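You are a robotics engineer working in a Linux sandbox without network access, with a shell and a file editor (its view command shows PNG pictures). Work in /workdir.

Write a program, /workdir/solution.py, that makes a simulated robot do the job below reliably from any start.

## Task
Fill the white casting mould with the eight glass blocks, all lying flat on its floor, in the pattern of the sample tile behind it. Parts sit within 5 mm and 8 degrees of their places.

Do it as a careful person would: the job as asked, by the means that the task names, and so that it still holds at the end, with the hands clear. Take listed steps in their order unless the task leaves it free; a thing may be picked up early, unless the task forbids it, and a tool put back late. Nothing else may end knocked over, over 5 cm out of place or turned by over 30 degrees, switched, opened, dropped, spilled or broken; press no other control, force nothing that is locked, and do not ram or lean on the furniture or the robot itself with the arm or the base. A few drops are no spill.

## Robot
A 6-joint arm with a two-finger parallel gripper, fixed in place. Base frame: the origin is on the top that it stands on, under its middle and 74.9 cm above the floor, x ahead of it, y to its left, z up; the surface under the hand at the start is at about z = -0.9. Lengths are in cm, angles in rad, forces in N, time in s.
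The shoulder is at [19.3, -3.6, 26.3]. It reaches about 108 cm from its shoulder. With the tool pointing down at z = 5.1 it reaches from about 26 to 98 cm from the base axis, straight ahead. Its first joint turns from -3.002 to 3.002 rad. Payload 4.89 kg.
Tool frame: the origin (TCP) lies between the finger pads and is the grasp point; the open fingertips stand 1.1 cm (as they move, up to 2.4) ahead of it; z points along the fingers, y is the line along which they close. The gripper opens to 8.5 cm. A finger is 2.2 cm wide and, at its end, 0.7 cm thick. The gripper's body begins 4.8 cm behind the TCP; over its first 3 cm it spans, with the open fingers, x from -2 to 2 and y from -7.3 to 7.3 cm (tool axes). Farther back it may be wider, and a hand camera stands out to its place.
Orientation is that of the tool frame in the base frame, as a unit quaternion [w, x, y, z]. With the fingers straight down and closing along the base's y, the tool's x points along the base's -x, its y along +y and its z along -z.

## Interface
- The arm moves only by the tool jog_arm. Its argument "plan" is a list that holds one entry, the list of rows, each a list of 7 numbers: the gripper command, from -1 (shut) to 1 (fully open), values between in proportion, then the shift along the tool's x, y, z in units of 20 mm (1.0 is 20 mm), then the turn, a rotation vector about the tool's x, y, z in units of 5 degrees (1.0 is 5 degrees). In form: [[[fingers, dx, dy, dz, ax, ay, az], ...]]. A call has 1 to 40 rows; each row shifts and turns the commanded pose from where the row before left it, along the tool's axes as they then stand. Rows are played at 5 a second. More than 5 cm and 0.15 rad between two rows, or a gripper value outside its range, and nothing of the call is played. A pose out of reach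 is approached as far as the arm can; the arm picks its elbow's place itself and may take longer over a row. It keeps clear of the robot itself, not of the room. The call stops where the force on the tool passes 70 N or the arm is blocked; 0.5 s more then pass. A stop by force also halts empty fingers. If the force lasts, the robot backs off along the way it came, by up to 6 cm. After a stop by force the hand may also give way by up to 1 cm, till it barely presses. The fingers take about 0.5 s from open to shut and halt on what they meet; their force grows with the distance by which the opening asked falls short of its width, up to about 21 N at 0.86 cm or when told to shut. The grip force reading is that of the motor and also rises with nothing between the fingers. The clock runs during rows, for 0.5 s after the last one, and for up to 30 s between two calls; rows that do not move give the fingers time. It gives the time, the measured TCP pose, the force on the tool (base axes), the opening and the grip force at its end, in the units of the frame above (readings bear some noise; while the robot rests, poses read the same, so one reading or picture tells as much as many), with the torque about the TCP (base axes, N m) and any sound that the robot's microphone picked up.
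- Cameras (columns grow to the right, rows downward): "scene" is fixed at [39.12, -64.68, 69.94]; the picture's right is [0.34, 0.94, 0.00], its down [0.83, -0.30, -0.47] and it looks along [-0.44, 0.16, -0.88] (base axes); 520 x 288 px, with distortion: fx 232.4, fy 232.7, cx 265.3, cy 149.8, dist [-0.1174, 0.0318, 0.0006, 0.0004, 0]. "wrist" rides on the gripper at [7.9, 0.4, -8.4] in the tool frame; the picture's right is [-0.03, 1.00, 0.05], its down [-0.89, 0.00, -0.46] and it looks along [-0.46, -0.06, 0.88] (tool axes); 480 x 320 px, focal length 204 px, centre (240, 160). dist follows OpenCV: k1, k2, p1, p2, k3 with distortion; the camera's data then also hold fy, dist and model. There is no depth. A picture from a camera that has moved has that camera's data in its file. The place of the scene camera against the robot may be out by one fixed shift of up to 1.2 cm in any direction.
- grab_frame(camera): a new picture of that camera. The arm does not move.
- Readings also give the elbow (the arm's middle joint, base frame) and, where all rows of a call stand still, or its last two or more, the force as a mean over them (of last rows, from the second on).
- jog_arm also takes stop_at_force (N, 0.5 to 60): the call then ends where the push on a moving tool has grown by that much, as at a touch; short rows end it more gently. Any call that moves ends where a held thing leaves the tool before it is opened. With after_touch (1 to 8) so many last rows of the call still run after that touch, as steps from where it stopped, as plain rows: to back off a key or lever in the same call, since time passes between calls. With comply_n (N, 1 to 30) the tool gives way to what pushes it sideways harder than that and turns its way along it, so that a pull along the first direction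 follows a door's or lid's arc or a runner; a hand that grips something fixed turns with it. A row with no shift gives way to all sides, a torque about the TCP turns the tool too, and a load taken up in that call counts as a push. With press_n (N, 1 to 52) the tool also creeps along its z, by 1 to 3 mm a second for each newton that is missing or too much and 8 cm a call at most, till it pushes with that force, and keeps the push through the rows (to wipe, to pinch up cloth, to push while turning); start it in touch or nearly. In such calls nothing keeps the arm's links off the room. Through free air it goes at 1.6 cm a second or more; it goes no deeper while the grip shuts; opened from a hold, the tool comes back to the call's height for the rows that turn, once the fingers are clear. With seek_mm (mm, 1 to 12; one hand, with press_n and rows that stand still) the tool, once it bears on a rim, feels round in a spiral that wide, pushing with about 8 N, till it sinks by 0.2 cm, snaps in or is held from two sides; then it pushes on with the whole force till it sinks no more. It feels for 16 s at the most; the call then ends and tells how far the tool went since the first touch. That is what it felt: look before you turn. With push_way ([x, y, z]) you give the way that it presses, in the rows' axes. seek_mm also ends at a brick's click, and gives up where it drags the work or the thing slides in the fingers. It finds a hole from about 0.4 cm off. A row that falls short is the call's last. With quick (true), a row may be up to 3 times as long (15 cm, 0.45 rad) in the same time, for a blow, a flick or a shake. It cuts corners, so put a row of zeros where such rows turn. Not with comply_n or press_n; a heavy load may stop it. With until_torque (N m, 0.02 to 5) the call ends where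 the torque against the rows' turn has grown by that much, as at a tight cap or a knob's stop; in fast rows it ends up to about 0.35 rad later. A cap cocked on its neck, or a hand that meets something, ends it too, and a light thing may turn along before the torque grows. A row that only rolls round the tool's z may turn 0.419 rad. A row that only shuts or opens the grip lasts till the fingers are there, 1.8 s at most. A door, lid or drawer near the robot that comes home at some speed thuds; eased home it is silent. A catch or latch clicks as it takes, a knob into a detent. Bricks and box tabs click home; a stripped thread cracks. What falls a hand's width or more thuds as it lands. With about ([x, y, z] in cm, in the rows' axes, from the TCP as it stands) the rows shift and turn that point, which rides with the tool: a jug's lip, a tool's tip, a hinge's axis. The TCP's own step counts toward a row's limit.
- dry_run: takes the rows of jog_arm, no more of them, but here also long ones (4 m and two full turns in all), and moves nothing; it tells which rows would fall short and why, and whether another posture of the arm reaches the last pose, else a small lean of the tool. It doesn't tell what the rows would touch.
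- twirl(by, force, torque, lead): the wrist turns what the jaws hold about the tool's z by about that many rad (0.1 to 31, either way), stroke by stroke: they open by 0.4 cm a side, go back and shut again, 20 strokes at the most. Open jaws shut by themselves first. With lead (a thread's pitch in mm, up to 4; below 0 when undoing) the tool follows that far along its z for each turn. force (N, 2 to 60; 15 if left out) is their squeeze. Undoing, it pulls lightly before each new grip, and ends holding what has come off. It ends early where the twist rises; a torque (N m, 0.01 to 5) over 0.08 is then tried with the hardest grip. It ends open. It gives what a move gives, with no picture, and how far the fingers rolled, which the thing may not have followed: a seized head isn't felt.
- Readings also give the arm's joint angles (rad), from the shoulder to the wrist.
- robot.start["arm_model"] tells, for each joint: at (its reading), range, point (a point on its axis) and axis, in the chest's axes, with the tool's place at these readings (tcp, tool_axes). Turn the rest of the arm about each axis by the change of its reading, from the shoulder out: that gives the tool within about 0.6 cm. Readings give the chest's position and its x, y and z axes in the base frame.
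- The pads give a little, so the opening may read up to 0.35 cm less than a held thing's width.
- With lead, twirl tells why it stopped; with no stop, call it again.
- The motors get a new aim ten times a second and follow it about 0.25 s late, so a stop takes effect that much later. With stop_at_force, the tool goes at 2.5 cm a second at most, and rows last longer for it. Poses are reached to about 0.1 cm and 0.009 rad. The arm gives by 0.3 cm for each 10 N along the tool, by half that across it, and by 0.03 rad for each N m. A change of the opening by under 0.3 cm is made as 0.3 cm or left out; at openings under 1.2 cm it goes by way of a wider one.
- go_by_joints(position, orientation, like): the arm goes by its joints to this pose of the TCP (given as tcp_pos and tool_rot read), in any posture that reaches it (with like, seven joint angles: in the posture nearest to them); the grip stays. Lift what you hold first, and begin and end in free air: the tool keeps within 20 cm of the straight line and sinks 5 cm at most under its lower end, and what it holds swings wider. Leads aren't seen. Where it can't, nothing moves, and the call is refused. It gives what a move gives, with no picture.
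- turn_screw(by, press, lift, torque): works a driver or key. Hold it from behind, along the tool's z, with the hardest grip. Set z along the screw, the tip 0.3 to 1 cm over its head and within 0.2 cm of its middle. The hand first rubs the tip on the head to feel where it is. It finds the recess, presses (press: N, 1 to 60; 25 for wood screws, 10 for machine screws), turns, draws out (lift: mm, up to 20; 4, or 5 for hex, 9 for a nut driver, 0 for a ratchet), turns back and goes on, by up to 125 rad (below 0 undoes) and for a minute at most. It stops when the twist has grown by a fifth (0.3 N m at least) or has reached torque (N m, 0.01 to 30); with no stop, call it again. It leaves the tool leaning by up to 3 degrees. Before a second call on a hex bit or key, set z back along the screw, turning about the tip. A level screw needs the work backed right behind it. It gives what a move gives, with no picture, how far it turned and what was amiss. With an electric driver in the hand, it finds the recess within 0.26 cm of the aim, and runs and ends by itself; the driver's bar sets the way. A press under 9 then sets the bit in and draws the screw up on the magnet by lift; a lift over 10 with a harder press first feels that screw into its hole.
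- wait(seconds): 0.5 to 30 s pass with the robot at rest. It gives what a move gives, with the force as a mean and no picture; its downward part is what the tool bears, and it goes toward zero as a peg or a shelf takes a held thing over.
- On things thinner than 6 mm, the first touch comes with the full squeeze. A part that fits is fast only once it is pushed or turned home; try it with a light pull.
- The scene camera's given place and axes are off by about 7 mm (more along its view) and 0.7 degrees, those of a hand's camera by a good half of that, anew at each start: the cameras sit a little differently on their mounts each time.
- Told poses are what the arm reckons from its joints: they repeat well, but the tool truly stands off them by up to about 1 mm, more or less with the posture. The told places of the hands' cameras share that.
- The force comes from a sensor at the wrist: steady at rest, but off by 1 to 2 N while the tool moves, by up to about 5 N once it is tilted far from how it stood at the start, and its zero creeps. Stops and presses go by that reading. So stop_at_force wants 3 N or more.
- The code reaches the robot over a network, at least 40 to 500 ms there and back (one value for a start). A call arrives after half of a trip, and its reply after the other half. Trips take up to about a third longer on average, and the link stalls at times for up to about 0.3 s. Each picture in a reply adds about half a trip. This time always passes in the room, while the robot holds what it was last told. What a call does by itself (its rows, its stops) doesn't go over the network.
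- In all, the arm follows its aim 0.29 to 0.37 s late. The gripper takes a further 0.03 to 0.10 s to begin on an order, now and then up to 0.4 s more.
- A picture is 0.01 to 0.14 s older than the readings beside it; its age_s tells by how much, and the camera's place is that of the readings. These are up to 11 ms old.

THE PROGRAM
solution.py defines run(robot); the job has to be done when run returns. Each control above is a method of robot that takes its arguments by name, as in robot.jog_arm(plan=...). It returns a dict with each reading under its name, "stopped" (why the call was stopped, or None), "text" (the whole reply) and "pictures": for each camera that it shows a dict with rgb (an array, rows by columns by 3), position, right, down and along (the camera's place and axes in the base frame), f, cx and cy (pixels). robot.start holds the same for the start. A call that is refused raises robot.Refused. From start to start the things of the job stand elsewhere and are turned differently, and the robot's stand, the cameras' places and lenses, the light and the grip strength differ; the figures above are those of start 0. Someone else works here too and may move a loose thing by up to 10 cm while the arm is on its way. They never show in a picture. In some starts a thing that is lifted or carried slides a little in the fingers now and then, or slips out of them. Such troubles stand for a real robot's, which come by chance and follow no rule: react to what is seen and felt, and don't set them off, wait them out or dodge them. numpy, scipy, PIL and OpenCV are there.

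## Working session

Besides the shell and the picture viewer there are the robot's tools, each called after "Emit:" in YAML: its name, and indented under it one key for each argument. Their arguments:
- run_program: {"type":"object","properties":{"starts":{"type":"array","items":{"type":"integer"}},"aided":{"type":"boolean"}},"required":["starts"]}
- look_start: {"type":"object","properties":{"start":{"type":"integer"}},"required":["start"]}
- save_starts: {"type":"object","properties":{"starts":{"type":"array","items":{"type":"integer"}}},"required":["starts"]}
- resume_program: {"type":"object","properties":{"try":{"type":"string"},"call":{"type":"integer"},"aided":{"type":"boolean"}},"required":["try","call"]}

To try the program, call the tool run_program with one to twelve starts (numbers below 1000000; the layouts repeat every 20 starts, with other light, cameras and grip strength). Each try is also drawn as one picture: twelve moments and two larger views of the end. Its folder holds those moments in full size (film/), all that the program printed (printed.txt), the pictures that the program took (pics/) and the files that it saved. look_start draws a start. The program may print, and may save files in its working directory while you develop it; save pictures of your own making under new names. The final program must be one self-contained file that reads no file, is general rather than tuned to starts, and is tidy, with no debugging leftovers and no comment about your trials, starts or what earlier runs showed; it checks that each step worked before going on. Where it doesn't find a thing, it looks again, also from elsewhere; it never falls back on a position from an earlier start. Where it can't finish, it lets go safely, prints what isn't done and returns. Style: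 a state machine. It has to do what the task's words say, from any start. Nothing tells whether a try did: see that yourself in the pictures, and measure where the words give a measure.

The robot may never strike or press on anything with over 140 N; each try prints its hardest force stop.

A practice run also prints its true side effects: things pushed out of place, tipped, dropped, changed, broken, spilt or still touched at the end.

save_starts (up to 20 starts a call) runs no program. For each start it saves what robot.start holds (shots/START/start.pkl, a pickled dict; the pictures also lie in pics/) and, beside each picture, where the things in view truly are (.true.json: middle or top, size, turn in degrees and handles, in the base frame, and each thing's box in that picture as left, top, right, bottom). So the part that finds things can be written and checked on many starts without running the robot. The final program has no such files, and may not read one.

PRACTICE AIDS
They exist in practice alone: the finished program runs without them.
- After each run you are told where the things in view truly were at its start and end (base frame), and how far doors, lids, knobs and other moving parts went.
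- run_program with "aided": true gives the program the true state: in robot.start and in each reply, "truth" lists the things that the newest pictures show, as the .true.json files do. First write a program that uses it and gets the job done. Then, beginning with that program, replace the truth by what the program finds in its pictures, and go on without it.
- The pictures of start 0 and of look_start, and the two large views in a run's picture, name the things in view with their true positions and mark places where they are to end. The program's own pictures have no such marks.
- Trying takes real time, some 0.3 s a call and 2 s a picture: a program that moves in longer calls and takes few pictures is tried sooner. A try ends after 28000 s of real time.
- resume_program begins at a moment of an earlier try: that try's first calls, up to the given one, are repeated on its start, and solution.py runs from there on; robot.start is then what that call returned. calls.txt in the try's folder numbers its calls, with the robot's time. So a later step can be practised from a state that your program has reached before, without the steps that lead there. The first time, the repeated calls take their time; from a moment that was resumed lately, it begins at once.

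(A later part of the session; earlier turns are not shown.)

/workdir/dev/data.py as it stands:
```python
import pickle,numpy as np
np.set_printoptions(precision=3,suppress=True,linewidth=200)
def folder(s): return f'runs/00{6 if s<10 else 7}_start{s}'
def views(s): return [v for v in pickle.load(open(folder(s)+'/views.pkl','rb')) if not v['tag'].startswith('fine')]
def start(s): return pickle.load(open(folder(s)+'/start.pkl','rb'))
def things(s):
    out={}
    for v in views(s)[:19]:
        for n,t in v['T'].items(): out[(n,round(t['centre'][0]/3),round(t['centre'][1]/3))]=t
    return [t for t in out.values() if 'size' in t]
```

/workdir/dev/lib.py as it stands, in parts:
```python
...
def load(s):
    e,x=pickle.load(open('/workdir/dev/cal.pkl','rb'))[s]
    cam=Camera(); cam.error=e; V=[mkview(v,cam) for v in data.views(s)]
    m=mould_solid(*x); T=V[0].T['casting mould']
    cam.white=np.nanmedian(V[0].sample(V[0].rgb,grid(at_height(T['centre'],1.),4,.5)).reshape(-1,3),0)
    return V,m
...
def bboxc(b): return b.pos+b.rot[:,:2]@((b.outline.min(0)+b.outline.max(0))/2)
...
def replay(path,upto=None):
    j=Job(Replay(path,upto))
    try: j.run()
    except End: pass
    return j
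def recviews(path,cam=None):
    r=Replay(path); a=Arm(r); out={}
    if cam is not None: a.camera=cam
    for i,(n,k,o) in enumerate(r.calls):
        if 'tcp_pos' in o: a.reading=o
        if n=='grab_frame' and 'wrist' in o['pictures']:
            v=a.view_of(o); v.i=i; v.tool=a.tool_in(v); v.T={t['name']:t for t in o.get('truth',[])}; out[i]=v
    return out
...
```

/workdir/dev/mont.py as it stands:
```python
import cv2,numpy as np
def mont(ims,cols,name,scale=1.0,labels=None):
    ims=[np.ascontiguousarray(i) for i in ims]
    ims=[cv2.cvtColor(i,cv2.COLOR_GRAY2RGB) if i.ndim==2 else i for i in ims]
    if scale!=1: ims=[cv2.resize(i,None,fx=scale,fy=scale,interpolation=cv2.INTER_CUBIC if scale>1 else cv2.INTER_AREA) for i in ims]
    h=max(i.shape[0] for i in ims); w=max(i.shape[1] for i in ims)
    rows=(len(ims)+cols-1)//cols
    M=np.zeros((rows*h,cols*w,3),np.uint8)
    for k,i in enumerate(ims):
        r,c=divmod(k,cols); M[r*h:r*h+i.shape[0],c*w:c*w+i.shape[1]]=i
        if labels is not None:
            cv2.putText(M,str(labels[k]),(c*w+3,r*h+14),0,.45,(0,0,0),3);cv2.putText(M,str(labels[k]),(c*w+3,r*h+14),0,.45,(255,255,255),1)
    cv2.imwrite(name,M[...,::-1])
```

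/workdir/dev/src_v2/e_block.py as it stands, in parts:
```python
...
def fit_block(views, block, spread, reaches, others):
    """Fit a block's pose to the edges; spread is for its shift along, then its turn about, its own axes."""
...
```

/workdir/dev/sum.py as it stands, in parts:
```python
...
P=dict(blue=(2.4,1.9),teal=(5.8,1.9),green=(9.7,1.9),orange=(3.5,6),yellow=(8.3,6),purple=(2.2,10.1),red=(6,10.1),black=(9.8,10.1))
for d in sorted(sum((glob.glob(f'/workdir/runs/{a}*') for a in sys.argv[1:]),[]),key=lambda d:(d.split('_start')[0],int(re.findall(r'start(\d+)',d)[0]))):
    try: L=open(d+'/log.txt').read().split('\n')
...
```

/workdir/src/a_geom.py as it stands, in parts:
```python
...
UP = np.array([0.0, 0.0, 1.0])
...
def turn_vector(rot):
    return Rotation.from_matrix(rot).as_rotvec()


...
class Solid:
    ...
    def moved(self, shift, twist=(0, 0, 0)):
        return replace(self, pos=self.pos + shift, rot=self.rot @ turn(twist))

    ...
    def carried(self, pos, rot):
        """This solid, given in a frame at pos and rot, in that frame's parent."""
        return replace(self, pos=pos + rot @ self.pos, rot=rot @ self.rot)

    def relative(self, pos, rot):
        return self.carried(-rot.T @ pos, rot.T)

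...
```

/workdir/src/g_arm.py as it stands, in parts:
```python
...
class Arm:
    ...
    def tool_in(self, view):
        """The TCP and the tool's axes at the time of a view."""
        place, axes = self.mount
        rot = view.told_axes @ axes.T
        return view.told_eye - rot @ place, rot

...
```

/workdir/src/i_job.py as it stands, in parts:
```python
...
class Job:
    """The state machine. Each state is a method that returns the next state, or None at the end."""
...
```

Emit:
run_program:
  starts: [10,11,12,13,14,15,16,17,18,19]
  aided: true

```text
start 10: the program ran to its end; ended at 444 s after 318 calls; force stops 0; side effects: none; picture: runs/013_start10/film.png
truly, at the start (base frame, cm): casting mould middle [62.2, -34.6, 0.2], turned -62.0 degrees; blue glass block middle [48.0, -21.4, 0.1], turned 17.0 degrees; teal glass block middle [83.5, -45.5, 0.1], turned -44.0 degrees; green glass block middle [38.9, -30.2, 0.1], turned -108.0 degrees; orange glass block middle [72.4, -59.5, 0.1], turned -110.0 degrees; yellow glass block middle [56.1, -19.0, 0.1], turned -22.0 degrees; purple glass block middle [51.2, -52.1, 0.1], turned -107.0 degrees; red glass block middle [69.3, -48.7, 0.1], turned -43.0 degrees; black glass block middle [72.5, -10.3, 0.1], turned 167.0 degrees; sample board middle [79.3, -20.1, 7.0], turned -66.0 degrees; powder stock jar middle [40.9, -8.2, 4.9], turned 179.0 degrees; pen pot middle [69.5, 4.4, 4.1], turned 104.0 degrees
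truly, at the end (base frame, cm): casting mould middle [62.2, -34.6, 0.2], turned -62.0 degrees; blue glass block middle [57.1, -33.5, 1.4], turned -62.0 degrees; teal glass block middle [58.6, -36.3, 1.4], turned -62.0 degrees; green glass block middle [60.4, -39.6, 1.4], turned -62.0 degrees; orange glass block middle [61.1, -32.5, 1.4], turned -62.0 degrees; yellow glass block middle [63.2, -36.5, 1.4], turned -62.0 degrees; purple glass block middle [63.9, -29.6, 1.4], turned -63.0 degrees; red glass block middle [65.7, -32.7, 1.4], turned -62.0 degrees; black glass block middle [67.4, -36.0, 1.4], turned -62.0 degrees; sample board middle [79.3, -20.1, 7.0], turned -66.0 degrees; powder stock jar middle [40.9, -8.2, 4.9], turned 179.0 degrees; pen pot middle [69.5, 4.4, 4.1], turned 104.0 degrees
All eight blocks lie in the mould.

start 11: the program ran to its end; ended at 463 s after 336 calls; force stops 0; side effects: none; picture: runs/013_start11/film.png
truly, at the start (base frame, cm): casting mould middle [23.5, -64.5, 1.0], turned -102.0 degrees; blue glass block middle [31.9, -39.5, 0.9], turned -52.0 degrees; teal glass block middle [30.4, -80.5, 0.9], turned 54.0 degrees; green glass block middle [17.7, -48.0, 0.9], turned -106.0 degrees; orange glass block middle [37.6, -93.8, 0.9], turned -58.0 degrees; yellow glass block middle [42.1, -59.2, 0.9], turned -70.0 degrees; purple glass block middle [21.4, -82.8, 0.9], turned -130.0 degrees; red glass block middle [36.7, -68.7, 0.9], turned 127.0 degrees; black glass block middle [45.6, -44.5, 0.9], turned 142.0 degrees; pen pot middle [55.0, -28.7, 5.1], turned 40.0 degrees; sample board middle [54.8, -63.6, 7.9], turned -65.0 degrees; blue glass puck middle [40.0, -19.3, 0.8], turned -121.0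 degrees; clay pot middle [26.6, -19.6, 2.4], turned -106.0 degrees; small spray bottle middle [46.3, -83.7, 10.6], turned 157.0 degrees; support bar middle [29.5, -7.9, 0.5], turned 4.0 degrees
truly, at the end (base frame, cm): casting mould middle [23.6, -64.4, 1.0], turned -101.0 degrees; blue glass block middle [20.3, -60.1, 2.2], turned -101.0 degrees; teal glass block middle [19.7, -63.4, 2.2], turned -101.0 degrees; green glass block middle [18.9, -67.1, 2.2], turned -101.0 degrees; orange glass block middle [24.0, -62.0, 2.2], turned -103.0 degrees; yellow glass block middle [23.1, -66.5, 2.2], turned -101.0 degrees; purple glass block middle [28.1, -61.5, 2.2], turned -101.0 degrees; red glass block middle [27.5, -65.1, 2.2], turned -101.0 degrees; black glass block middle [26.8, -68.9, 2.2], turned -101.0 degrees; kitchen roll middle [1.6, -68.9, 11.4], turned 124.0 degrees; small spray bottle middle [46.3, -83.7, 10.6], turned 157.0 degrees; sample board middle [54.8, -63.6, 7.9], turned -65.0 degrees
truly, parts that move: small spray bottle trigger turns from 0 (shut) to 20 (open) degrees: -0 at the start, -0 to -0 on the way, -0 at the end
All eight blocks lie in the mould.

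start 12: the program ran to its end; ended at 439 s after 333 calls; force stops 0; side effects: none; picture: runs/013_start12/film.png
truly, at the start (base frame, cm): casting mould middle [60.6, -20.6, 0.8], turned -25.0 degrees; blue glass block middle [41.1, 1.1, 0.7], turned 85.0 degrees; teal glass block middle [80.3, -15.9, 0.7], turned 142.0 degrees; green glass block middle [46.7, -15.8, 0.7], turned -69.0 degrees; orange glass block middle [92.4, -21.2, 0.7], turned -141.0 degrees; yellow glass block middle [65.0, -0.3, 0.7], turned 8.0 degrees; purple glass block middle [65.8, -36.0, 0.7], turned -110.0 degrees; red glass block middle [75.2, -24.7, 0.7], turned -39.0 degrees; black glass block middle [66.4, 11.6, 0.7], turned -130.0 degrees
truly, at the end (base frame, cm): casting mould middle [64.4, -16.3, 0.8], turned -27.0 degrees; blue glass block middle [59.2, -18.4, 2.1], turned -27.0 degrees; teal glass block middle [62.3, -20.0, 2.1], turned -27.0 degrees; green glass block middle [65.8, -21.8, 2.1], turned -27.0 degrees; orange glass block middle [62.1, -15.2, 2.1], turned -28.0 degrees; yellow glass block middle [66.4, -17.3, 2.1], turned -28.0 degrees; purple glass block middle [62.8, -10.8, 2.1], turned -27.0 degrees; red glass block middle [66.3, -12.6, 2.1], turned -27.0 degrees; black glass block middle [69.8, -14.3, 2.1], turned -27.0 degrees; sample board middle [82.3, 5.2, 8.1], turned -72.0 degrees; powder stock jar middle [82.1, -45.6, 5.4], turned 134.0 degrees
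All eight blocks lie in the mould.

start 13: the program ran to its end; ended at 582 s after 382 calls; force stops 0; side effects: none; picture: runs/013_start13/film.png
truly, at the start (base frame, cm): casting mould middle [15.6, -63.7, 1.1], turned -121.0 degrees; blue glass block middle [22.4, -30.0, 1.0], turned 44.0 degrees; teal glass block middle [32.2, -78.8, 1.0], turned 41.0 degrees; green glass block middle [5.8, -51.2, 1.0], turned -143.0 degrees; orange glass block middle [1.7, -92.8, 1.0], turned -140.0 degrees; yellow glass block middle [20.0, -44.1, 1.0], turned -50.0 degrees; purple glass block middle [1.2, -62.9, 1.0], turned -169.0 degrees; red glass block middle [9.7, -83.5, 1.0], turned -116.0 degrees; black glass block middle [28.2, -44.1, 1.0], turned 149.0 degrees; sample board middle [35.9, -63.6, 8.1], turned -87.0 degrees; pen pot middle [52.1, -43.0, 5.1], turned 57.0 degrees; clay pot middle [22.2, -19.0, 2.5], turned -103.0 degrees; small spray bottle middle [-13.8, -59.1, 10.5], turned -46.0 degrees; blue glass puck middle [31.9, -15.8, 0.9], turned -98.0 degrees
truly, at the end (base frame, cm): casting mould middle [15.6, -63.7, 1.1], turned -121.0 degrees; blue glass block middle [13.9, -58.6, 2.3], turned -121.0 degrees; teal glass block middle [12.2, -61.4, 2.3], turned -121.0 degrees; green glass block middle [10.2, -64.8, 2.3], turned -121.0 degrees; orange glass block middle [16.8, -61.7, 2.3], turned -120.0 degrees; yellow glass block middle [14.6, -65.6, 2.3], turned -121.0 degrees; purple glass block middle [21.0, -62.5, 2.3], turned -121.0 degrees; red glass block middle [19.1, -65.8, 2.3], turned -120.0 degrees; black glass block middle [17.2, -69.0, 2.3], turned -121.0 degrees; sample board middle [35.9, -63.6, 8.1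], turned -87.0 degrees; small spray bottle middle [-13.8, -59.1, 10.5], turned -46.0 degrees
truly, parts that move: small spray bottle trigger turns from 0 (shut) to 20 (open) degrees: -0 at the start, -0 to -0 on the way, -0 at the end
All eight blocks lie in the mould.

start 14: the program ran to its end; ended at 505 s after 361 calls; force stops 0; side effects: none; picture: runs/013_start14/film.png
truly, at the start (base frame, cm): casting mould middle [53.1, -38.9, 0.5], turned -66.0 degrees; blue glass block middle [36.8, -19.5, 0.4], turned 83.0 degrees; teal glass block middle [76.0, -31.7, 0.4], turned 107.0 degrees; green glass block middle [45.4, -28.1, 0.4], turned -122.0 degrees; orange glass block middle [59.7, -61.4, 0.4], turned 13.0 degrees; yellow glass block middle [58.7, -19.0, 0.4], turned -25.0 degrees; purple glass block middle [41.3, -50.5, 0.4], turned -134.0 degrees; red glass block middle [65.9, -47.2, 0.4], turned -85.0 degrees; black glass block middle [44.9, -6.6, 0.4], turned -151.0 degrees; kitchen roll middle [37.1, -71.1, 10.9], turned 75.0 degrees
truly, at the end (base frame, cm): casting mould middle [53.0, -39.1, 0.5], turned -66.0 degrees; blue glass block middle [47.8, -37.4, 1.8], turned -66.0 degrees; teal glass block middle [49.1, -40.5, 1.8], turned -66.0 degrees; green glass block middle [50.7, -44.1, 1.8], turned -65.0 degrees; orange glass block middle [51.8, -36.8, 1.8], turned -66.0 degrees; yellow glass block middle [53.8, -41.2, 1.8], turned -66.0 degrees; purple glass block middle [55.0, -34.4, 1.8], turned -65.0 degrees; red glass block middle [56.7, -37.5, 1.8], turned -67.0 degrees; black glass block middle [58.2, -40.9, 1.8], turned -66.0 degrees; kitchen roll middle [37.1, -71.1, 10.9], turned 75.0 degrees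; sample board middle [72.2, -14.4, 7.6], turned -41.0 degrees; small spray bottle middle [73.6, -79.4, 10.5], turned 89.0 degrees
truly, parts that move: small spray bottle trigger turns from 0 (shut) to 20 (open) degrees: -0 at the start, -0 to -0 on the way, -0 at the end
All eight blocks lie in the mould.

start 15: the program ran to its end; ended at 726 s after 518 calls; force stops 0; side effects: none; picture: runs/013_start15/film.png
truly, at the start (base frame, cm): casting mould middle [18.2, -64.7, 0.9], turned -68.0 degrees; blue glass block middle [23.2, -36.3, 0.8], turned -37.0 degrees; teal glass block middle [39.4, -83.1, 0.8], turned 53.0 degrees; green glass block middle [22.1, -45.8, 0.8], turned 5.0 degrees; orange glass block middle [16.1, -99.2, 0.8], turned -81.0 degrees; yellow glass block middle [28.9, -48.6, 0.8], turned -76.0 degrees; purple glass block middle [13.0, -80.4, 0.8], turned 147.0 degrees; red glass block middle [26.9, -83.2, 0.8], turned 88.0 degrees; black glass block middle [50.0, -51.5, 0.8], turned 163.0 degrees; kitchen roll middle [-1.3, -86.8, 11.3], turned -35.0 degrees
truly, at the end (base frame, cm): casting mould middle [18.6, -57.9, 0.9], turned -69.0 degrees; blue glass block middle [13.5, -56.1, 2.1], turned -69.0 degrees; teal glass block middle [14.8, -59.2, 2.1], turned -69.0 degrees; green glass block middle [16.1, -62.7, 2.1], turned -69.0 degrees; orange glass block middle [17.7, -55.7, 2.1], turned -69.0 degrees; yellow glass block middle [19.4, -59.9, 2.1], turned -69.0 degrees; purple glass block middle [21.0, -53.0, 2.1], turned -68.0 degrees; red glass block middle [22.3, -56.6, 2.1], turned -69.0 degrees; black glass block middle [23.7, -60.0, 2.1], turned -69.0 degrees; sample board middle [42.4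, -66.3, 7.9], turned -66.0 degrees; kitchen roll middle [-1.2, -86.8, 11.3], turned -37.0 degrees; clay pot middle [26.0, -18.8, 2.1], turned -85.0 degrees
truly, parts that move: small spray bottle trigger turns from 0 (shut) to 20 (open) degrees: -0 at the start, -0 to -0 on the way, -0 at the end
All eight blocks lie in the mould.

start 16: the program ran to its end; ended at 499 s after 365 calls; force stops 0; side effects: none; picture: runs/013_start16/film.png
truly, at the start (base frame, cm): casting mould middle [39.7, -48.0, 0.9], turned -63.0 degrees; blue glass block middle [45.0, -20.0, 0.8], turned 9.0 degrees; teal glass block middle [57.3, -53.5, 0.8], turned 129.0 degrees; green glass block middle [30.5, -31.8, 0.8], turned -75.0 degrees; orange glass block middle [57.7, -72.1, 0.8], turned 54.0 degrees; yellow glass block middle [36.7, -30.0, 0.8], turned -79.0 degrees; purple glass block middle [38.2, -64.7, 0.8], turned -97.0 degrees; red glass block middle [47.8, -64.2, 0.8], turned -82.0 degrees; black glass block middle [34.5, -18.5, 0.8], turned 173.0 degrees; clay pot middle [28.9, -5.6, 2.1], turned -26.0 degrees; sample board middle [66.0, -34.8, 8.0], turned -98.0 degrees; blue glass puck middle [42.3, -0.3, 0.7], turned -23.0 degrees; pen pot middle [63.0, -6.8, 4.8], turned 87.0 degrees; support bar middle [27.2, 7.3, 0.4], turned 15.0 degrees
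truly, at the end (base frame, cm): casting mould middle [39.4, -48.0, 0.9], turned -64.0 degrees; blue glass block middle [34.1, -46.5, 2.2], turned -64.0 degrees; teal glass block middle [35.6, -49.6, 2.2], turned -64.0 degrees; green glass block middle [37.3, -53.0, 2.2], turned -64.0 degrees; orange glass block middle [38.3, -46.0, 2.2], turned -64.0 degrees; yellow glass block middle [40.5, -50.0, 2.2], turned -64.0 degrees; purple glass block middle [41.3, -42.8, 2.2], turned -64.0 degrees; red glass block middle [43.0, -46.0, 2.2], turned -64.0 degrees; black glass block middle [44.7, -49.5, 2.2], turned -64.0 degrees; sample board middle [66.0, -34.8, 8.0], turned -98.0 degrees; powder stock jar middle [30.3, -80.5, 5.6], turned 68.0 degrees
truly, parts that move: small spray bottle trigger turns from 0 (shut) to 20 (open) degrees: -0 at the start, -0 to -0 on the way, -0 at the end
All eight blocks lie in the mould.

start 17: the program ran to its end; ended at 583 s after 343 calls; force stops 0; side effects: none; picture: runs/013_start17/film.png
truly, at the start (base frame, cm): casting mould middle [21.7, -56.3, 0.9], turned -106.0 degrees; blue glass block middle [20.6, -39.4, 0.8], turned -7.0 degrees; teal glass block middle [39.9, -67.5, 0.8], turned 106.0 degrees; green glass block middle [25.8, -41.5, 0.8], turned -79.0 degrees; orange glass block middle [36.1, -86.9, 0.8], turned 83.0 degrees; yellow glass block middle [38.3, -54.0, 0.8], turned -77.0 degrees; purple glass block middle [17.0, -72.4, 0.8], turned 152.0 degrees; red glass block middle [27.4, -70.2, 0.8], turned -96.0 degrees; black glass block middle [37.3, -43.6, 0.8], turned 163.0 degrees; kitchen roll middle [-6.3, -75.4, 11.2], turned -14.0 degrees
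truly, at the end (base frame, cm): casting mould middle [21.8, -56.3, 0.9], turned -106.0 degrees; blue glass block middle [18.7, -51.5, 2.2], turned -106.0 degrees; teal glass block middle [17.7, -54.9, 2.2], turned -106.0 degrees; green glass block middle [16.6, -58.7, 2.2], turned -106.0 degrees; orange glass block middle [22.5, -53.8, 2.2], turned -107.0 degrees; yellow glass block middle [21.1, -58.5, 2.2], turned -107.0 degrees; purple glass block middle [27.0, -53.8, 2.2], turned -106.0 degrees; red glass block middle [25.8, -57.6, 2.2], turned -106.0 degrees; black glass block middle [24.7, -61.3, 2.2], turned -107.0 degrees; kitchen roll middle [-6.3, -75.4, 11.2], turned -14.0 degrees; sample board middle [54.0, -51.8, 8.3], turned -83.0 degrees
All eight blocks lie in the mould.

start 18: the program ran to its end; ended at 583 s after 343 calls; force stops 0; side effects: none; picture: runs/013_start18/film.png
truly, at the start (base frame, cm): casting mould middle [37.8, -49.6, 1.2], turned -90.0 degrees; blue glass block middle [28.8, -36.1, 1.1], turned 1.0 degrees; teal glass block middle [54.4, -64.9, 1.1], turned 94.0 degrees; green glass block middle [21.4, -48.5, 1.1], turned 164.0 degrees; orange glass block middle [58.4, -77.5, 1.1], turned -100.0 degrees; yellow glass block middle [40.6, -34.8, 1.1], turned 26.0 degrees; purple glass block middle [26.6, -62.8, 1.1], turned -125.0 degrees; red glass block middle [42.2, -66.5, 1.1], turned -51.0 degrees; black glass block middle [45.5, -24.6, 1.1], turned -150.0 degrees; pen pot middle [65.1, -15.5, 5.2], turned 123.0 degrees; blue glass puck middle [42.5, 0.1, 0.9], turned -57.0 degrees; sample board middle [62.5, -44.6, 8.8], turned -85.0 degrees
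truly, at the end (base frame, cm): casting mould middle [37.8, -49.6, 1.2], turned -90.0 degrees; blue glass block middle [33.4, -45.7, 2.5], turned -90.0 degrees; teal glass block middle [33.5, -49.4, 2.5], turned -90.0 degrees; green glass block middle [33.4, -53.6, 2.5], turned -90.0 degrees; orange glass block middle [37.9, -47.0, 2.5], turned -90.0 degrees; yellow glass block middle [38.0, -52.0, 2.5], turned -90.0 degrees; purple glass block middle [42.2, -45.5, 2.5], turned -90.0 degrees; red glass block middle [42.2, -49.5, 2.5], turned -90.0 degrees; black glass block middle [42.2, -53.7, 2.5], turned -90.0 degrees; sample board middle [62.5, -44.6, 8.8], turned -85.0 degrees
All eight blocks lie in the mould.

start 19: the program ran to its end; ended at 482 s after 330 calls; force stops 0; side effects: none; picture: runs/013_start19/film.png
truly, at the start (base frame, cm): casting mould middle [19.3, -58.0, 0.3], turned -107.0 degrees; blue glass block middle [23.9, -27.4, 0.2], turned -51.0 degrees; teal glass block middle [23.4, -73.3, 0.2], turned 71.0 degrees; green glass block middle [2.1, -44.2, 0.2], turned 176.0 degrees; orange glass block middle [18.0, -87.2, 0.2], turned 158.0 degrees; yellow glass block middle [23.1, -42.7, 0.2], turned -69.0 degrees; purple glass block middle [-0.1, -67.3, 0.2], turned 102.0 degrees; red glass block middle [14.6, -74.0, 0.2], turned 50.0 degrees; black glass block middle [34.1, -48.4, 0.2], turned 117.0 degrees; leaflet middle [64.8, 10.2, 12.6], turned -103.0 degrees; blue glass puck middle [39.9, -18.4, 0.1], turned -144.0 degrees; support bar middle [33.0, 2.8, -0.3], turned -9.0 degrees
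truly, at the end (base frame, cm): casting mould middle [19.3, -57.9, 0.3], turned -107.0 degrees; blue glass block middle [16.4, -53.2, 1.5], turned -107.0 degrees; teal glass block middle [15.4, -56.5, 1.5], turned -107.0 degrees; green glass block middle [14.2, -60.2, 1.5], turned -107.0 degrees; orange glass block middle [20.0, -55.5, 1.5], turned -107.0 degrees; yellow glass block middle [18.6, -60.1, 1.5], turned -107.0 degrees; purple glass block middle [24.3, -55.4, 1.5], turned -107.0 degrees; red glass block middle [23.2, -59.1, 1.5], turned -107.0 degrees; black glass block middle [22.1, -62.8, 1.5], turned -107.0 degrees; sample board middle [39.6, -66.0, 7.4], turned -104.0 degrees; pen pot middle [6.5, -100.8, 4.3], turned 166.0 degrees
All eight blocks lie in the mould.
```

```bash
cd /workdir; python dev/sum.py 013; grep -h "  gauge" runs/013*/log.txt | awk '{print $3}' | sort -n | sed -n '1p;40p;$p'; grep -v -E "^  (seat|held|gauge|mould|slid|width)| (choose|gauge|inspect) " runs/013_start15/log.txt | sed -n '20,200p' | cut -c1-150
```

```text
013_start10 approach:10 grasp:10 set_aside:2 pat[0.21] proud 0 score≥1.52 | err 0.24 yaw 1 tilt 0 dz 0.0 #318
013_start11 read_sample:2 approach:11 grasp:11 set_aside:3 pat[0.2] proud 0 score≥1.57 | err 0.29 yaw 2 tilt 0 dz 0.0 #336
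013_start12 read_sample:2 measure_mould:2 approach:9 grasp:9 set_aside:1 pat[0.11] proud 0 score≥1.65 | err 0.21 yaw 1 tilt 0 dz 0.0 #333
013_start13 approach:15 grasp:15 set_aside:7 pat[0.18] proud 0 score≥1.60 | err 0.25 yaw 1 tilt 0 dz 0.0 #382
013_start14 approach:13 grasp:13 search:1 set_aside:4 pat[0.15] proud 0 score≥1.55 | err 0.26 yaw 1 tilt 0 dz 0.0 #361
013_start15 read_sample:2 measure_mould:2 approach:15 grasp:14 carry:12 insert:11 inspect:10 set_aside:6 lost:1 search:3 scan:3 pat[0.1] proud 0 score≥1.64 | err 0.29 yaw 1 tilt 0 dz 0.0 #518
013_start16 read_sample:2 approach:13 grasp:13 set_aside:5 pat[0.17] proud 0 score≥1.61 | err 0.26 yaw 0 tilt 0 dz 0.0 #365
013_start17 approach:12 grasp:12 set_aside:4 pat[0.15] proud 0 score≥1.61 | err 0.26 yaw 1 tilt 0 dz 0.0 #343
013_start18 approach:12 grasp:12 set_aside:4 pat[0.15] proud 0 score≥1.57 | err 0.25 yaw 0 tilt 0 dz 0.0 #343
013_start19 approach:11 grasp:11 set_aside:3 pat[0.13] proud 0 score≥1.58 | err 0.23 yaw 0 tilt 0 dz 0.0 #330
-0.09
0.02
0.09
  close 0.99 (18.62 -64.49 -1.18 3.02 14.29) 0.29 [ 0.35  0.13 -0.8   0.    0.01  0.  ]
81.00 measure_mould None   #67
  STOP stopped in row 26: the force on the tool changed by as much  (0.40 -0.10 1.50)
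  close 0.04 (18.64 -57.98 -1.20 2.07 14.32) 1.00 [ 0.18  0.04  0.05  0.   -0.    0.  ]
113.00 approach red   #87
  grip ([ 26.92 -83.15   3.3   -1.62   0.     0.  ] 3.47 5.27 True 0.53)
  block red 1.82 ([ 26.73 -83.2    0.85] 87.89 0.00) TRUE [26.9, -83.2, 0.8] 88 0
117.70 grasp red   #91
124.00 carry red   #95
129.70 insert red   #98
  in [ 0.   -0.36  0.  ] 0.06 True [ 0.02 -0.02  0.17  0.    0.    0.  ] (-0.20 0.50 3.70)
153.00 approach teal   #116
  grip ([ 39.6  -82.83   3.3    0.94   0.     0.  ] 3.48 5.28 True 0.45)
  block teal 1.93 ([ 39.61 -83.12   0.85] 53.59 0.00) TRUE [39.4, -83.1, 0.8] 53 0
164.00 grasp teal   #121
170.20 carry teal   #125
175.40 insert teal   #128
  in [0.   0.36 0.  ] 0.06 True [-0.04 -0.02  0.03  0.01 -0.   -0.  ] (-0.10 0.50 0.20)
198.50 approach purple   #146
  grip ([ 13.92 -80.95   3.29  -3.72   0.     0.  ] 3.54 5.34 True 0.42)
  block purple 1.74 ([ 13.4  -80.47   0.85] 146.63 0.00) TRUE [13.0, -80.4, 0.8] 147 0
204.00 grasp purple   #150
210.30 carry purple   #154
216.20 insert purple   #157
  in [ 0.36 -0.81  0.  ] 0.06 True [ 0.05  0.04 -0.04 -0.   -0.    0.  ] (0.30 0.20 -0.10)
240.00 approach black   #175
  grip ([ 49.15 -51.15   3.3   -3.44   0.     0.  ] 3.47 5.27 True 14.10)
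  block black 1.58 ([ 49.77 -51.26   0.85] 163.48 0.00) TRUE [50.0, -51.5, 0.8] 163 0
262.40 grasp black   #180
269.30 carry black   #184
297.20 insert black   #188
  STOP stopped in row 8: the force on the tool changed by as much a (-0.30 0.20 1.70)
  in [-0.31 -0.96  0.  ] 0.06 False [ 0.02 -0.08  1.16  0.    0.    0.  ] (-0.30 0.20 1.70)
308.40 carry black   #200
310.60 insert black   #203
  STOP stopped in row 13: the force on the tool changed by as much  (0.10 0.00 1.60)
  in [-0.31 -0.98  0.  ] 0.06 False [-0.01  0.03  1.16 -0.   -0.   -0.  ] (0.10 0.00 1.60)
322.80 carry black   #215
325.00 insert black   #218
  STOP stopped in row 13: the force on the tool changed by as much  (-0.20 -0.30 1.80)
  in [-0.28 -0.99  0.  ] 0.06 False [-0.03  0.04  1.16  0.01  0.    0.  ] (-0.20 -0.30 1.80)
330.80 set_aside black   #221
  aside 0.12 [ 24.4  -72.67   4.33  -1.2   -0.     0.07] 0.02
341.80 approach black   #226
  grip ([ 24.55 -73.2    3.3   -1.2    0.     0.  ] 3.47 5.27 True 0.06)
  block black 1.87 ([ 23.94 -72.09   0.85] -74.22 0.00) TRUE [24.0, -71.7, 0.8] -74 0
343.70 approach black   #230
  grip ([ 24.23 -72.65   3.3   -1.3    0.     0.  ] 3.47 5.27 True 0.04)
  block black 1.79 ([ 23.96 -72.09   0.85] -74.31 0.00) TRUE [24.0, -71.7, 0.8] -74 0
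346.30 grasp black   #234
352.70 carry black   #238
355.40 set_aside black   #241
  aside 0.15 [ 18.6  -75.24   3.36  -1.2    0.     0.  ] 0.00
  STOP stopped in row 18: the force on the tool changed by as much  (0.10 -0.10 1.00)
366.80 approach black   #246
  grip ([ 18.55 -75.2    3.3   -1.2    0.     0.  ] 3.47 5.27 True 0.08)
  block black 1.88 ([ 18.21 -74.77   0.85] -68.94 0.00) TRUE [18.2, -74.4, 0.8] -69 0
368.70 grasp black   #250
374.80 carry black   #254
377.90 insert black   #257
  in [-0.25 -0.89  0.  ] 0.10 True [-0.02 -0.01  0.07  0.    0.    0.  ] (-0.60 0.50 3.40)
403.10 approach green   #275
  grip ([ 22.48 -45.96   2.44  -1.31  -0.     0.17] 3.99 5.79 False 9.73)
  block green 1.82 ([ 22.33 -45.7    0.85] 3.93 0.00) TRUE [22.1, -45.8, 0.8] 5 0
406.10 grasp green   #279
412.40 set_aside green   #283
  aside 1.16 [  4.34 -62.94   2.52  -1.34  -0.     0.17] 0.00
  STOP stopped in row 18: the force on the tool changed by as much  (-0.20 -0.60 1.00)
424.90 approach green   #288
  grip ([  4.57 -62.74   3.3    0.07   0.     0.  ] 3.45 5.25 True 0.38)
  block green 1.98 ([  4.27 -62.75   0.85] 4.59 0.00) TRUE [4.0, -62.8, 0.8] 5 0
428.70 grasp green   #292
434.80 carry green   #296
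438.90 insert green   #299
  in [-0.31  0.98  0.  ] 0.06 True [-0.01  0.05  0.01  0.    0.    0.  ] (0.10 0.20 -0.40)
462.60 approach blue   #317
  grip ([ 23.8  -36.65   2.29  -0.63   0.     0.87] 3.47 5.27 False 9.60)
  block blue 1.76 ([ 23.01 -36.     0.85] -35.81 0.00) TRUE [23.2, -36.3, 0.8] -37 0
466.00 grasp blue   #321
472.30 set_aside blue   #325
  aside 1.83 [  5.06 -63.41   2.35  -0.63  -0.     0.87] 0.00
  STOP stopped in row 18: the force on the tool changed by as much  (-3.00 -3.00 2.00)
485.00 approach blue   #330
  grip ([  3.59 -62.4    3.3   -0.63   0.     0.  ] 3.47 5.27 True 0.24)
  block blue 1.93 ([  4.17 -62.73   0.85] -35.67 0.00) TRUE [4.4, -63.0, 0.8] -37 0
488.10 grasp blue   #334
494.40 carry blue   #338
497.50 insert blue   #341
  in [0.36 0.96 0.  ] 0.06 True [0.02 0.01 0.08 0.01 0.   0.  ] (-0.80 0.50 -0.80)
522.20 approach orange   #359
  grip ([ 15.95 -97.92   2.7   -1.41  -0.    -0.35] 4.00 5.80 False 53.57)
  KEY the forearm leant on something, up to 6 N 
  KEY the forearm leant on something, up to 8 N 
  block orange 1.92 ([ 15.85 -98.76   0.85] -81.46 0.00) TRUE [16.1, -99.2, 0.8] -81 0
541.80 grasp orange   #364
547.90 set_aside orange   #368
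  aside 0.07 [ 18.18 -73.93   2.73  -1.42   0.    -0.35] 0.00
  STOP stopped in row 6: the held thing left the tool; the commande (0.10 0.80 -1.20)
552.40 lost orange   #370
553.50 search orange   #371
553.50 scan orange   #371
  block orange 1.86 ([ 16.04 -99.89   0.85] -106.18 0.00) TRUE [15.9, -100.4, 0.8] -107 0
577.00 search orange   #395
577.00 scan orange   #395
  block orange 1.88 ([ 16.02 -99.9    0.85] -106.48 0.00) TRUE [15.9, -100.4, 0.8] -107 0
597.30 search orange   #419
597.30 scan orange   #419
  block orange 1.94 ([ 16.03 -99.89   0.85] -107.03 0.00) TRUE [15.9, -100.4, 0.8] -107 0
618.20 approach orange   #443
  grip ([ 16.67 -98.27   2.25   1.27   0.     0.87] 4.00 5.80 False 10.05)
  DRY would fall short: row 6, 7, 8, 9, 10, 11 (row 6: joint 3 at its end (1 is at the shoulder); short by 1.6 cm and 0.227 rad; another
  DRY would fall short: row 7, 8, 9, 10, 11, 12, 13, 14, 15, 16 (row 7: joint 3 at its end (1 is at the shoulder); short by 1.5 cm and 0
  block orange 1.84 ([ 16.   -99.9    0.85] -106.83 0.00) TRUE [15.9, -100.4, 0.8] -107 0
631.90 grasp orange   #450
638.00 set_aside orange   #454
  aside 0.61 [ 18.86 -73.07   2.31   1.28   0.     0.87] 0.00
  STOP stopped in row 18: the force on the tool changed by as much  (-0.80 1.00 -0.80)
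650.10 approach orange   #459
  grip ([ 18.35 -74.65   3.47  -1.87   0.     0.  ] 4.00 5.80 True 0.06)
  block orange 1.85 ([ 18.22 -74.64   0.85] -106.72 0.00) TRUE [18.2, -75.2, 0.8] -107 0
656.30 grasp orange   #463
662.60 carry orange   #467
666.20 insert orange   #470
  in [0.31 0.02 0.  ] 0.74 True [-0.04 -0.01 -0.08 -0.   -0.   -0.  ] (-0.40 0.50 -1.10)
689.40 approach yellow   #488
  grip ([ 29.1  -49.15   3.46  -1.32   0.     0.  ] 4.07 5.87 True 0.01)
  block yellow 1.98 ([ 29.24 -49.15   0.85] -76.20 0.00) TRUE [28.9, -48.6, 0.8] -76 0
692.10 grasp yellow   #492
698.30 carry yellow   #496
701.50 insert yellow   #499
  in [0. 0. 0.] 0.80 True [ 0.03  0.02 -0.07  0.    0.   -0.  ] (-0.40 0.50 -0.90)
724.30 withdraw yellow   #517
```

```bash
cd /workdir; grep -E "held|slide|carry" runs/013_start15/log.txt | sed -n 10,24p; cat > dev/t.py <<'E'
from lib import *
V=recviews('013_start15')
I=[i for i in V if 178<=i<=188 or 232<=i<=241 or 250<=i<=257]
for i in I:
    t=V[i].T['black glass block']; p,R=V[i].tool; print(i,(np.array(t['centre'])-p)@R,t['yaw'],t['tilt'])
mont([(255*(V[i].rgb[60:300,100:400]/255)**.6).astype(np.uint8) for i in I],3,'v/a.png',1.3,[str(i) for i in I])
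E
python dev/t.py
```

```text
  held [ 0.64 -0.06  2.5 ] [ 0.63 -0.08  2.5 ] 0.46
269.30 carry black   #184
  slide [-0.81 -0.1   0.98] [ 0.   -4.11 -0.  ] 0.97
308.40 carry black   #200
  slide [-0.02 -0.02  0.04] [ 0.   -0.17 -0.  ] 0.98
322.80 carry black   #215
  slide [-0.01 -0.02  0.03] [ 0.   -0.11 -0.  ] 0.99
  held [ 0.56 -0.17  2.51] [ 0.67 -0.16  2.51] 0.87
352.70 carry black   #238
  slide [-0.   0.   0.1] [  0.   -10.05   0.  ] 0.95
  held [ 0.64 -0.13  2.5 ] [ 0.66 -0.16  2.5 ] 0.88
374.80 carry black   #254
  slide [-0.02  0.    0.04] [ 0.   -8.18  0.  ] 0.99
  held [0.36 0.09 2.48] [0.36 0.08 2.48] 1.00
434.80 carry green   #296
179 [0.93 0.14 6.  ] 163.0 0
183 [0.89 0.02 2.55] 163.0 0
187 [ 0.99 -0.03  2.76] -68.0 4
233 [ 0.96 -0.05  6.04] -74.0 0
237 [ 1.02 -0.01  2.56] -74.0 0
240 [ 1.01 -0.03  2.71] -69.0 2
253 [ 0.99 -0.02  2.54] -69.0 0
256 [ 1.04 -0.02  2.49] -69.0 0
```

View /workdir/v/a.png

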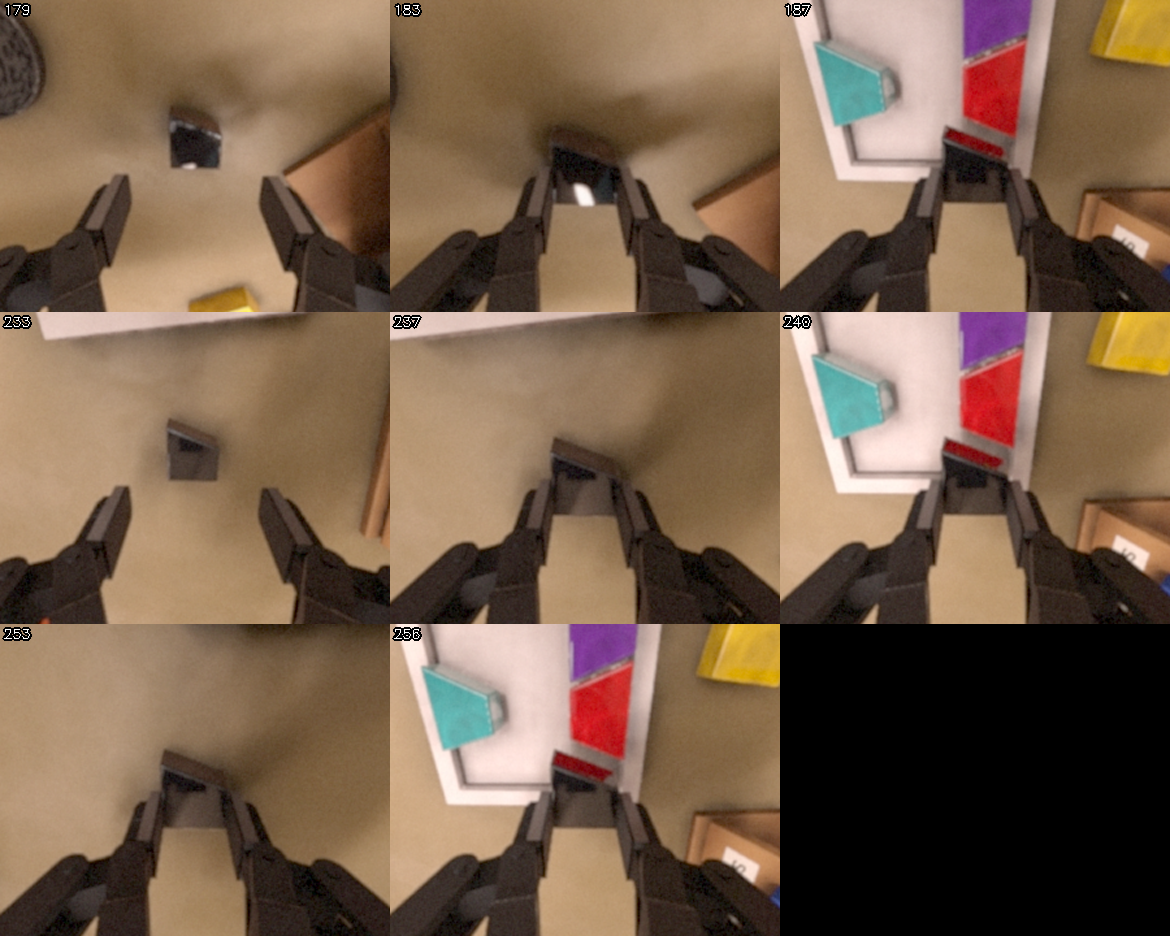

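```bash
cd /workdir; cat > dev/mkload.py <<'E'
from lib import *
import lib,copy,os
out=pickle.load(open('dev/loads.pkl','rb')) if os.path.exists('dev/loads.pkl') else []
orig=Job.see_load
cur={}
def hook(self,view):
    o=self.robot.calls[self.robot.i-1][2]; T={t['name']:t for t in o['truth']}.get(self.colour+' glass block')
    v=copy.copy(view); v.rgb=v.rgb.astype(np.uint8); v.hand=list(v.hand); v.camera=copy.deepcopy(v.camera); v.tool=self.arm.tool_in(view); v.T=T
    st=sys._getframe(1).f_code.co_name
    if st=='grasp': cur.clear(); cur.update(first=v,load=self.arm.load,colour=self.colour,name=name)
    elif cur: out.append(dict(cur,second=v,i=self.robot.i)); cur.clear()
    return orig(self,view)
Job.see_load=hook
for d in sorted(sum((glob.glob(f'runs/{a}*') for a in sys.argv[1:]),[])):
    name=d.split('/')[1]; replay(name)
pickle.dump(out,open('dev/loads.pkl','wb')); print(len(out))
E
time python dev/mkload.py 013 | tail -3
cat > dev/t_load.py <<'E'
from lib import *
D=[d for d in pickle.load(open('dev/loads.pkl','rb')) if d['first'].T and d['second'].T]
for d in D:
    for k in ('first','second'):
        v=d[k]; v.rgb=v.rgb.astype(np.float32); v.t=(np.array(v.T['centre'])-v.tool[0])@v.tool[1]
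def see(view,load,spread,starts=((0, 0), (0.4, 0), (0.2, 0.15), (0.2, -0.15)),reach=(8,4,2)):
    fits=[fit_block([view], load.moved(drop * UP, (0, pitch, 0)).carried(*view.tool), spread, reach, ()) for drop,pitch in starts]
    best=max(s for _,s in fits)
    return next((b.relative(*view.tool),s) for b,s in fits if s>best-.04)
if __name__=='__main__':
  R=[]
  for d in D:
    a,b=d['first'],d['second']; L=d['load']
    f,s0=see(a,L,[.3,.03,.3,0,.1,0]); g,s1=see(b,L,[.3,.03,.3,0,.1,0]); h,s2=see(b,L,[0.0,.03,.3,0,0,0],((0,0),(.4,0)),(5,3,2))
    pit=lambda x:np.degrees(turn_vector(L.rot.T@x.rot))[1]
    r=np.r_[(bboxc(L)-a.t)[[0,2]],(b.t-a.t)[[0,2]],b.T['tilt'],(bboxc(f)-a.t)[[0,2]],pit(f),(bboxc(g)-b.t)[[0,2]],pit(g),(bboxc(h)-b.t)[2],s0,s1,s2]; R.append(r)
    if abs(r[2:4]).max()>.17 or r[4]>1: print(d['name'][4:],d['colour'][:3],r)
  R=np.array(R); print('held x z | true slide x z tilt | first x z pitch | second x z pitch | zonly | supports')
  for f in (np.mean,np.std,np.min,np.max): print(f(R,0))
E
python dev/t_load.py
```

```text
All eight blocks lie in the mould.
All eight blocks lie in the mould.
82
start13 blu [-0.02  0.02 -0.05  0.33  5.   -0.1   0.15 -1.52 -0.08 -0.04  0.65 -0.2   0.99  0.98  0.99]
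start15 pur [-0.02 -0.05  0.14  0.16  4.   -0.14  0.05  2.99 -0.25  0.16  2.98  0.01  0.77  1.    0.98]
start15 bla [ 0.08 -0.05  0.1   0.21  4.    0.84 -0.84 -2.74 -0.07 -0.04 -6.85 -0.19  0.57  0.97  0.98]
start15 bla [-0.01 -0.04 -0.01  0.15  2.   -0.07 -0.03  4.45 -0.07 -0.02 -5.59 -0.18  0.89  0.95  0.95]
start16 red [ 0.09 -0.02  0.02  0.46  0.    0.09 -0.04  1.1   0.05  0.03  1.42 -0.03  0.95  0.97  0.95]
start17 bla [-0.08 -0.02 -0.23 -0.06  0.   -0.2   0.12  1.53  0.05  0.15  1.7   0.06  0.71  1.    1.  ]
held x z | true slide x z tilt | first x z pitch | second x z pitch | zonly | supports
[-0.02  0.01 -0.   -0.01  0.28 -0.02  0.01  0.95 -0.05  0.06  0.41  0.02  0.94  0.98  0.94]
[0.06 0.03 0.06 0.09 0.87 0.17 0.19 1.47 0.14 0.16 1.7  0.07 0.11 0.03 0.07]
[-0.19 -0.05 -0.23 -0.11  0.   -0.35 -0.84 -2.74 -0.42 -0.32 -6.85 -0.2   0.57  0.83  0.63]
[0.11 0.08 0.14 0.46 5.   0.84 0.4  5.48 0.31 0.39 4.91 0.19 1.   1.   1.  ]
real	4m28.071s
user	4m30.335s
sys	0m1.992s
```

```bash
cd /workdir; cat > dev/t.py <<'E'
from t_load import *
R=[]
for d in D:
    a,b=d['first'],d['second']; L=d['load']
    pit=lambda x:np.degrees(turn_vector(L.rot.T@x.rot))[1]
    g,s1=see(b,L,[0,.03,.3,0,.05,0],((0,0),(.4,0)),(5,3,2)); h,s2=see(b,L,[0.0,.03,.3,0,0,0],((0,0),(.4,0)),(5,3,2))
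    r=np.r_[(b.t-a.t)[[0,2]],b.T['tilt'],(bboxc(g)-b.t)[[0,2]],pit(g),s1,(bboxc(h)-b.t)[2],s2]; R.append(r)
    if abs(r[:2]).max()>.17 or r[2]>1 or s2<.85 or abs(r[5])>3: print(d['name'][4:],d['colour'][:3],r)
R=np.array(R)
for f in (np.mean,np.std,np.min,np.max): print(f(R,0))
E
python dev/t.py; grep -h "  in " runs/013*/log.txt | awk '{print $0}' | grep -v " 0.06 True" | cut -c1-100 | head -40
```

```text
start10 gre [-0.01 -0.06  0.   -0.03  0.07  5.33  1.    0.17  0.88]
start11 bla [ 0.02 -0.    0.   -0.06 -0.01  3.09  1.    0.05  1.  ]
start11 gre [ 0.13  0.01  0.   -0.1   0.01  4.05  0.86  0.09  0.82]
start11 blu [-0.1  -0.03  0.    0.05  0.04  2.65  0.95 -0.02  0.81]
start12 gre [ 0.04 -0.07  0.   -0.03  0.15  2.49  0.98  0.19  0.85]
start13 gre [ 0.09  0.03  0.   -0.03 -0.11  4.66  0.67 -0.01  0.63]
start13 blu [-0.05  0.33  5.    0.03 -0.2  -0.21  0.99 -0.2   0.99]
start14 tea [-0.02 -0.07  0.    0.1   0.    0.42  0.78  0.01  0.74]
start14 gre [-0.03 -0.06  0.   -0.03  0.12  3.84  1.    0.18  1.  ]
start15 pur [ 0.14  0.16  4.   -0.16  0.04  3.29  1.    0.01  0.98]
start15 bla [ 0.1   0.21  4.   -0.03 -0.2   1.14  0.98 -0.19  0.98]
start15 bla [-0.01  0.15  2.   -0.   -0.1  -5.48  0.95 -0.18  0.95]
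start15 bla [ 0.05 -0.05  0.   -0.04  0.02 -3.75  0.98 -0.03  0.98]
start15 blu [ 0.09 -0.03  0.   -0.13  0.01  0.8   0.73  0.    0.73]
start16 red [ 0.02  0.46  0.    0.08 -0.    1.52  0.97 -0.03  0.95]
start17 bla [-0.23 -0.06  0.    0.15  0.01  2.53  0.97  0.06  1.  ]
start18 bla [-0.03  0.01  0.    0.07 -0.06  3.76  0.93  0.02  0.94]
start18 gre [ 0.06  0.01  0.   -0.03 -0.04  3.69  0.88  0.04  0.81]
start19 tea [ 0.04  0.04  0.   -0.12  0.04 -3.42  0.86 -0.03  0.78]
start19 gre [ 0.06  0.08  0.   -0.05 -0.05  2.98  0.94  0.01  0.72]
[-0.   -0.01  0.28 -0.02  0.02  0.65  0.96  0.02  0.94]
[0.06 0.09 0.87 0.07 0.07 1.83 0.06 0.07 0.07]
[-0.23 -0.11  0.   -0.17 -0.2  -5.48  0.67 -0.2   0.63]
[0.14 0.46 5.   0.15 0.15 5.33 1.   0.19 1.  ]
  in [ 0.33 -0.98  0.  ] 1.06 True [-0.01 -0.02 -0.01  0.   -0.    0.  ] (0.30 0.20 -0.60)
  in [0.31 0.   0.  ] 0.78 True [-0.01 -0.04 -0.06 -0.   -0.    0.  ] (0.50 0.70 -1.00)
  in [0. 0. 0.] 0.82 True [ 0.04 -0.01 -0.05  0.    0.    0.  ] (1.00 0.40 -1.10)
  in [0.26 0.   0.  ] 0.80 True [ 0.01 -0.01 -0.05  0.   -0.   -0.  ] (0.20 0.10 -1.20)
  in [0. 0. 0.] 0.90 True [-0.03  0.06  0.02 -0.    0.   -0.  ] (0.20 0.00 -1.00)
  in [0.29 0.   0.  ] 0.72 True [ 0.02 -0.03 -0.   -0.   -0.   -0.  ] (-0.40 1.80 -0.20)
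  in [0. 0. 0.] 0.80 True [ 0.04  0.03  0.01  0.    0.   -0.  ] (-0.40 1.70 -0.80)
  in [0.36 0.96 0.  ] 0.06 False [-0.02 -0.05  0.26  0.    0.    0.  ] (0.20 -0.50 0.80)
  in [0.28 0.02 0.  ] 0.78 True [ 0.02  0.03 -0.02  0.    0.    0.  ] (0.20 -0.60 -0.40)
  in [0. 0. 0.] 0.80 True [-0.01  0.02  0.01  0.    0.   -0.01] (0.60 0.10 0.00)
  in [-0.31 -0.98  0.  ] 0.06 False [ 0.04 -0.03  0.03  0.    0.    0.  ] (0.50 0.00 0.80)
  in [ 0.08 -0.15  0.  ] 0.82 True [ 0.03  0.04  0.01 -0.   -0.   -0.  ] (1.10 -0.20 -0.60)
  in [0. 0. 0.] 0.82 True [ 0.01 -0.05  0.01  0.    0.    0.  ] (1.00 0.00 -0.80)
  in [-0.31 -0.96  0.  ] 0.06 False [ 0.02 -0.08  1.16  0.    0.    0.  ] (-0.30 0.20 1.70)
  in [-0.31 -0.98  0.  ] 0.06 False [-0.01  0.03  1.16 -0.   -0.   -0.  ] (0.10 0.00 1.60)
  in [-0.28 -0.99  0.  ] 0.06 False [-0.03  0.04  1.16  0.01  0.    0.  ] (-0.20 -0.30 1.80)
  in [-0.25 -0.89  0.  ] 0.10 True [-0.02 -0.01  0.07  0.    0.    0.  ] (-0.60 0.50 3.40)
  in [0.31 0.02 0.  ] 0.74 True [-0.04 -0.01 -0.08 -0.   -0.   -0.  ] (-0.40 0.50 -1.10)
  in [0. 0. 0.] 0.80 True [ 0.03  0.02 -0.07  0.    0.   -0.  ] (-0.40 0.50 -0.90)
  in [-0.36 -0.74  0.  ] 0.06 False [-0.05 -0.06  0.07  0.    0.   -0.  ] (0.10 0.00 0.30)
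  in [0.99 0.02 0.  ] 0.84 True [ 0.01 -0.04 -0.03  0.    0.   -0.  ] (0.40 0.40 -0.80)
  in [0. 0. 0.] 0.78 True [ 0.02 -0.01 -0.04 -0.    0.    0.  ] (1.20 -0.30 -0.50)
  in [ 0.34 -0.54  0.  ] 0.06 False [-0.   -0.04  0.15 -0.   -0.   -0.  ] (0.10 -0.80 1.00)
  in [0.31 0.02 0.  ] 0.82 True [ 0.02  0.    0.   -0.    0.   -0.  ] (0.20 -0.20 -0.60)
  in [0. 0. 0.] 0.70 True [ 0.03  0.01  0.09 -0.    0.   -0.  ] (-0.10 -0.20 -0.80)
  in [0.32 0.05 0.  ] 0.80 True [-0.03  0.04 -0.04  0.    0.    0.  ] (-0.70 -0.20 -0.80)
  in [0. 0. 0.] 0.88 True [-0.04 -0.02 -0.03  0.   -0.    0.  ] (-0.30 0.10 -1.10)
  in [ 0.29 -0.02  0.  ] 0.88 True [ 0.03  0.   -0.14 -0.   -0.    0.  ] (0.30 -0.30 -0.50)
  in [0. 0. 0.] 0.84 True [-0.02 -0.02  0.03 -0.   -0.   -0.  ] (-0.10 -0.30 -0.60)
```

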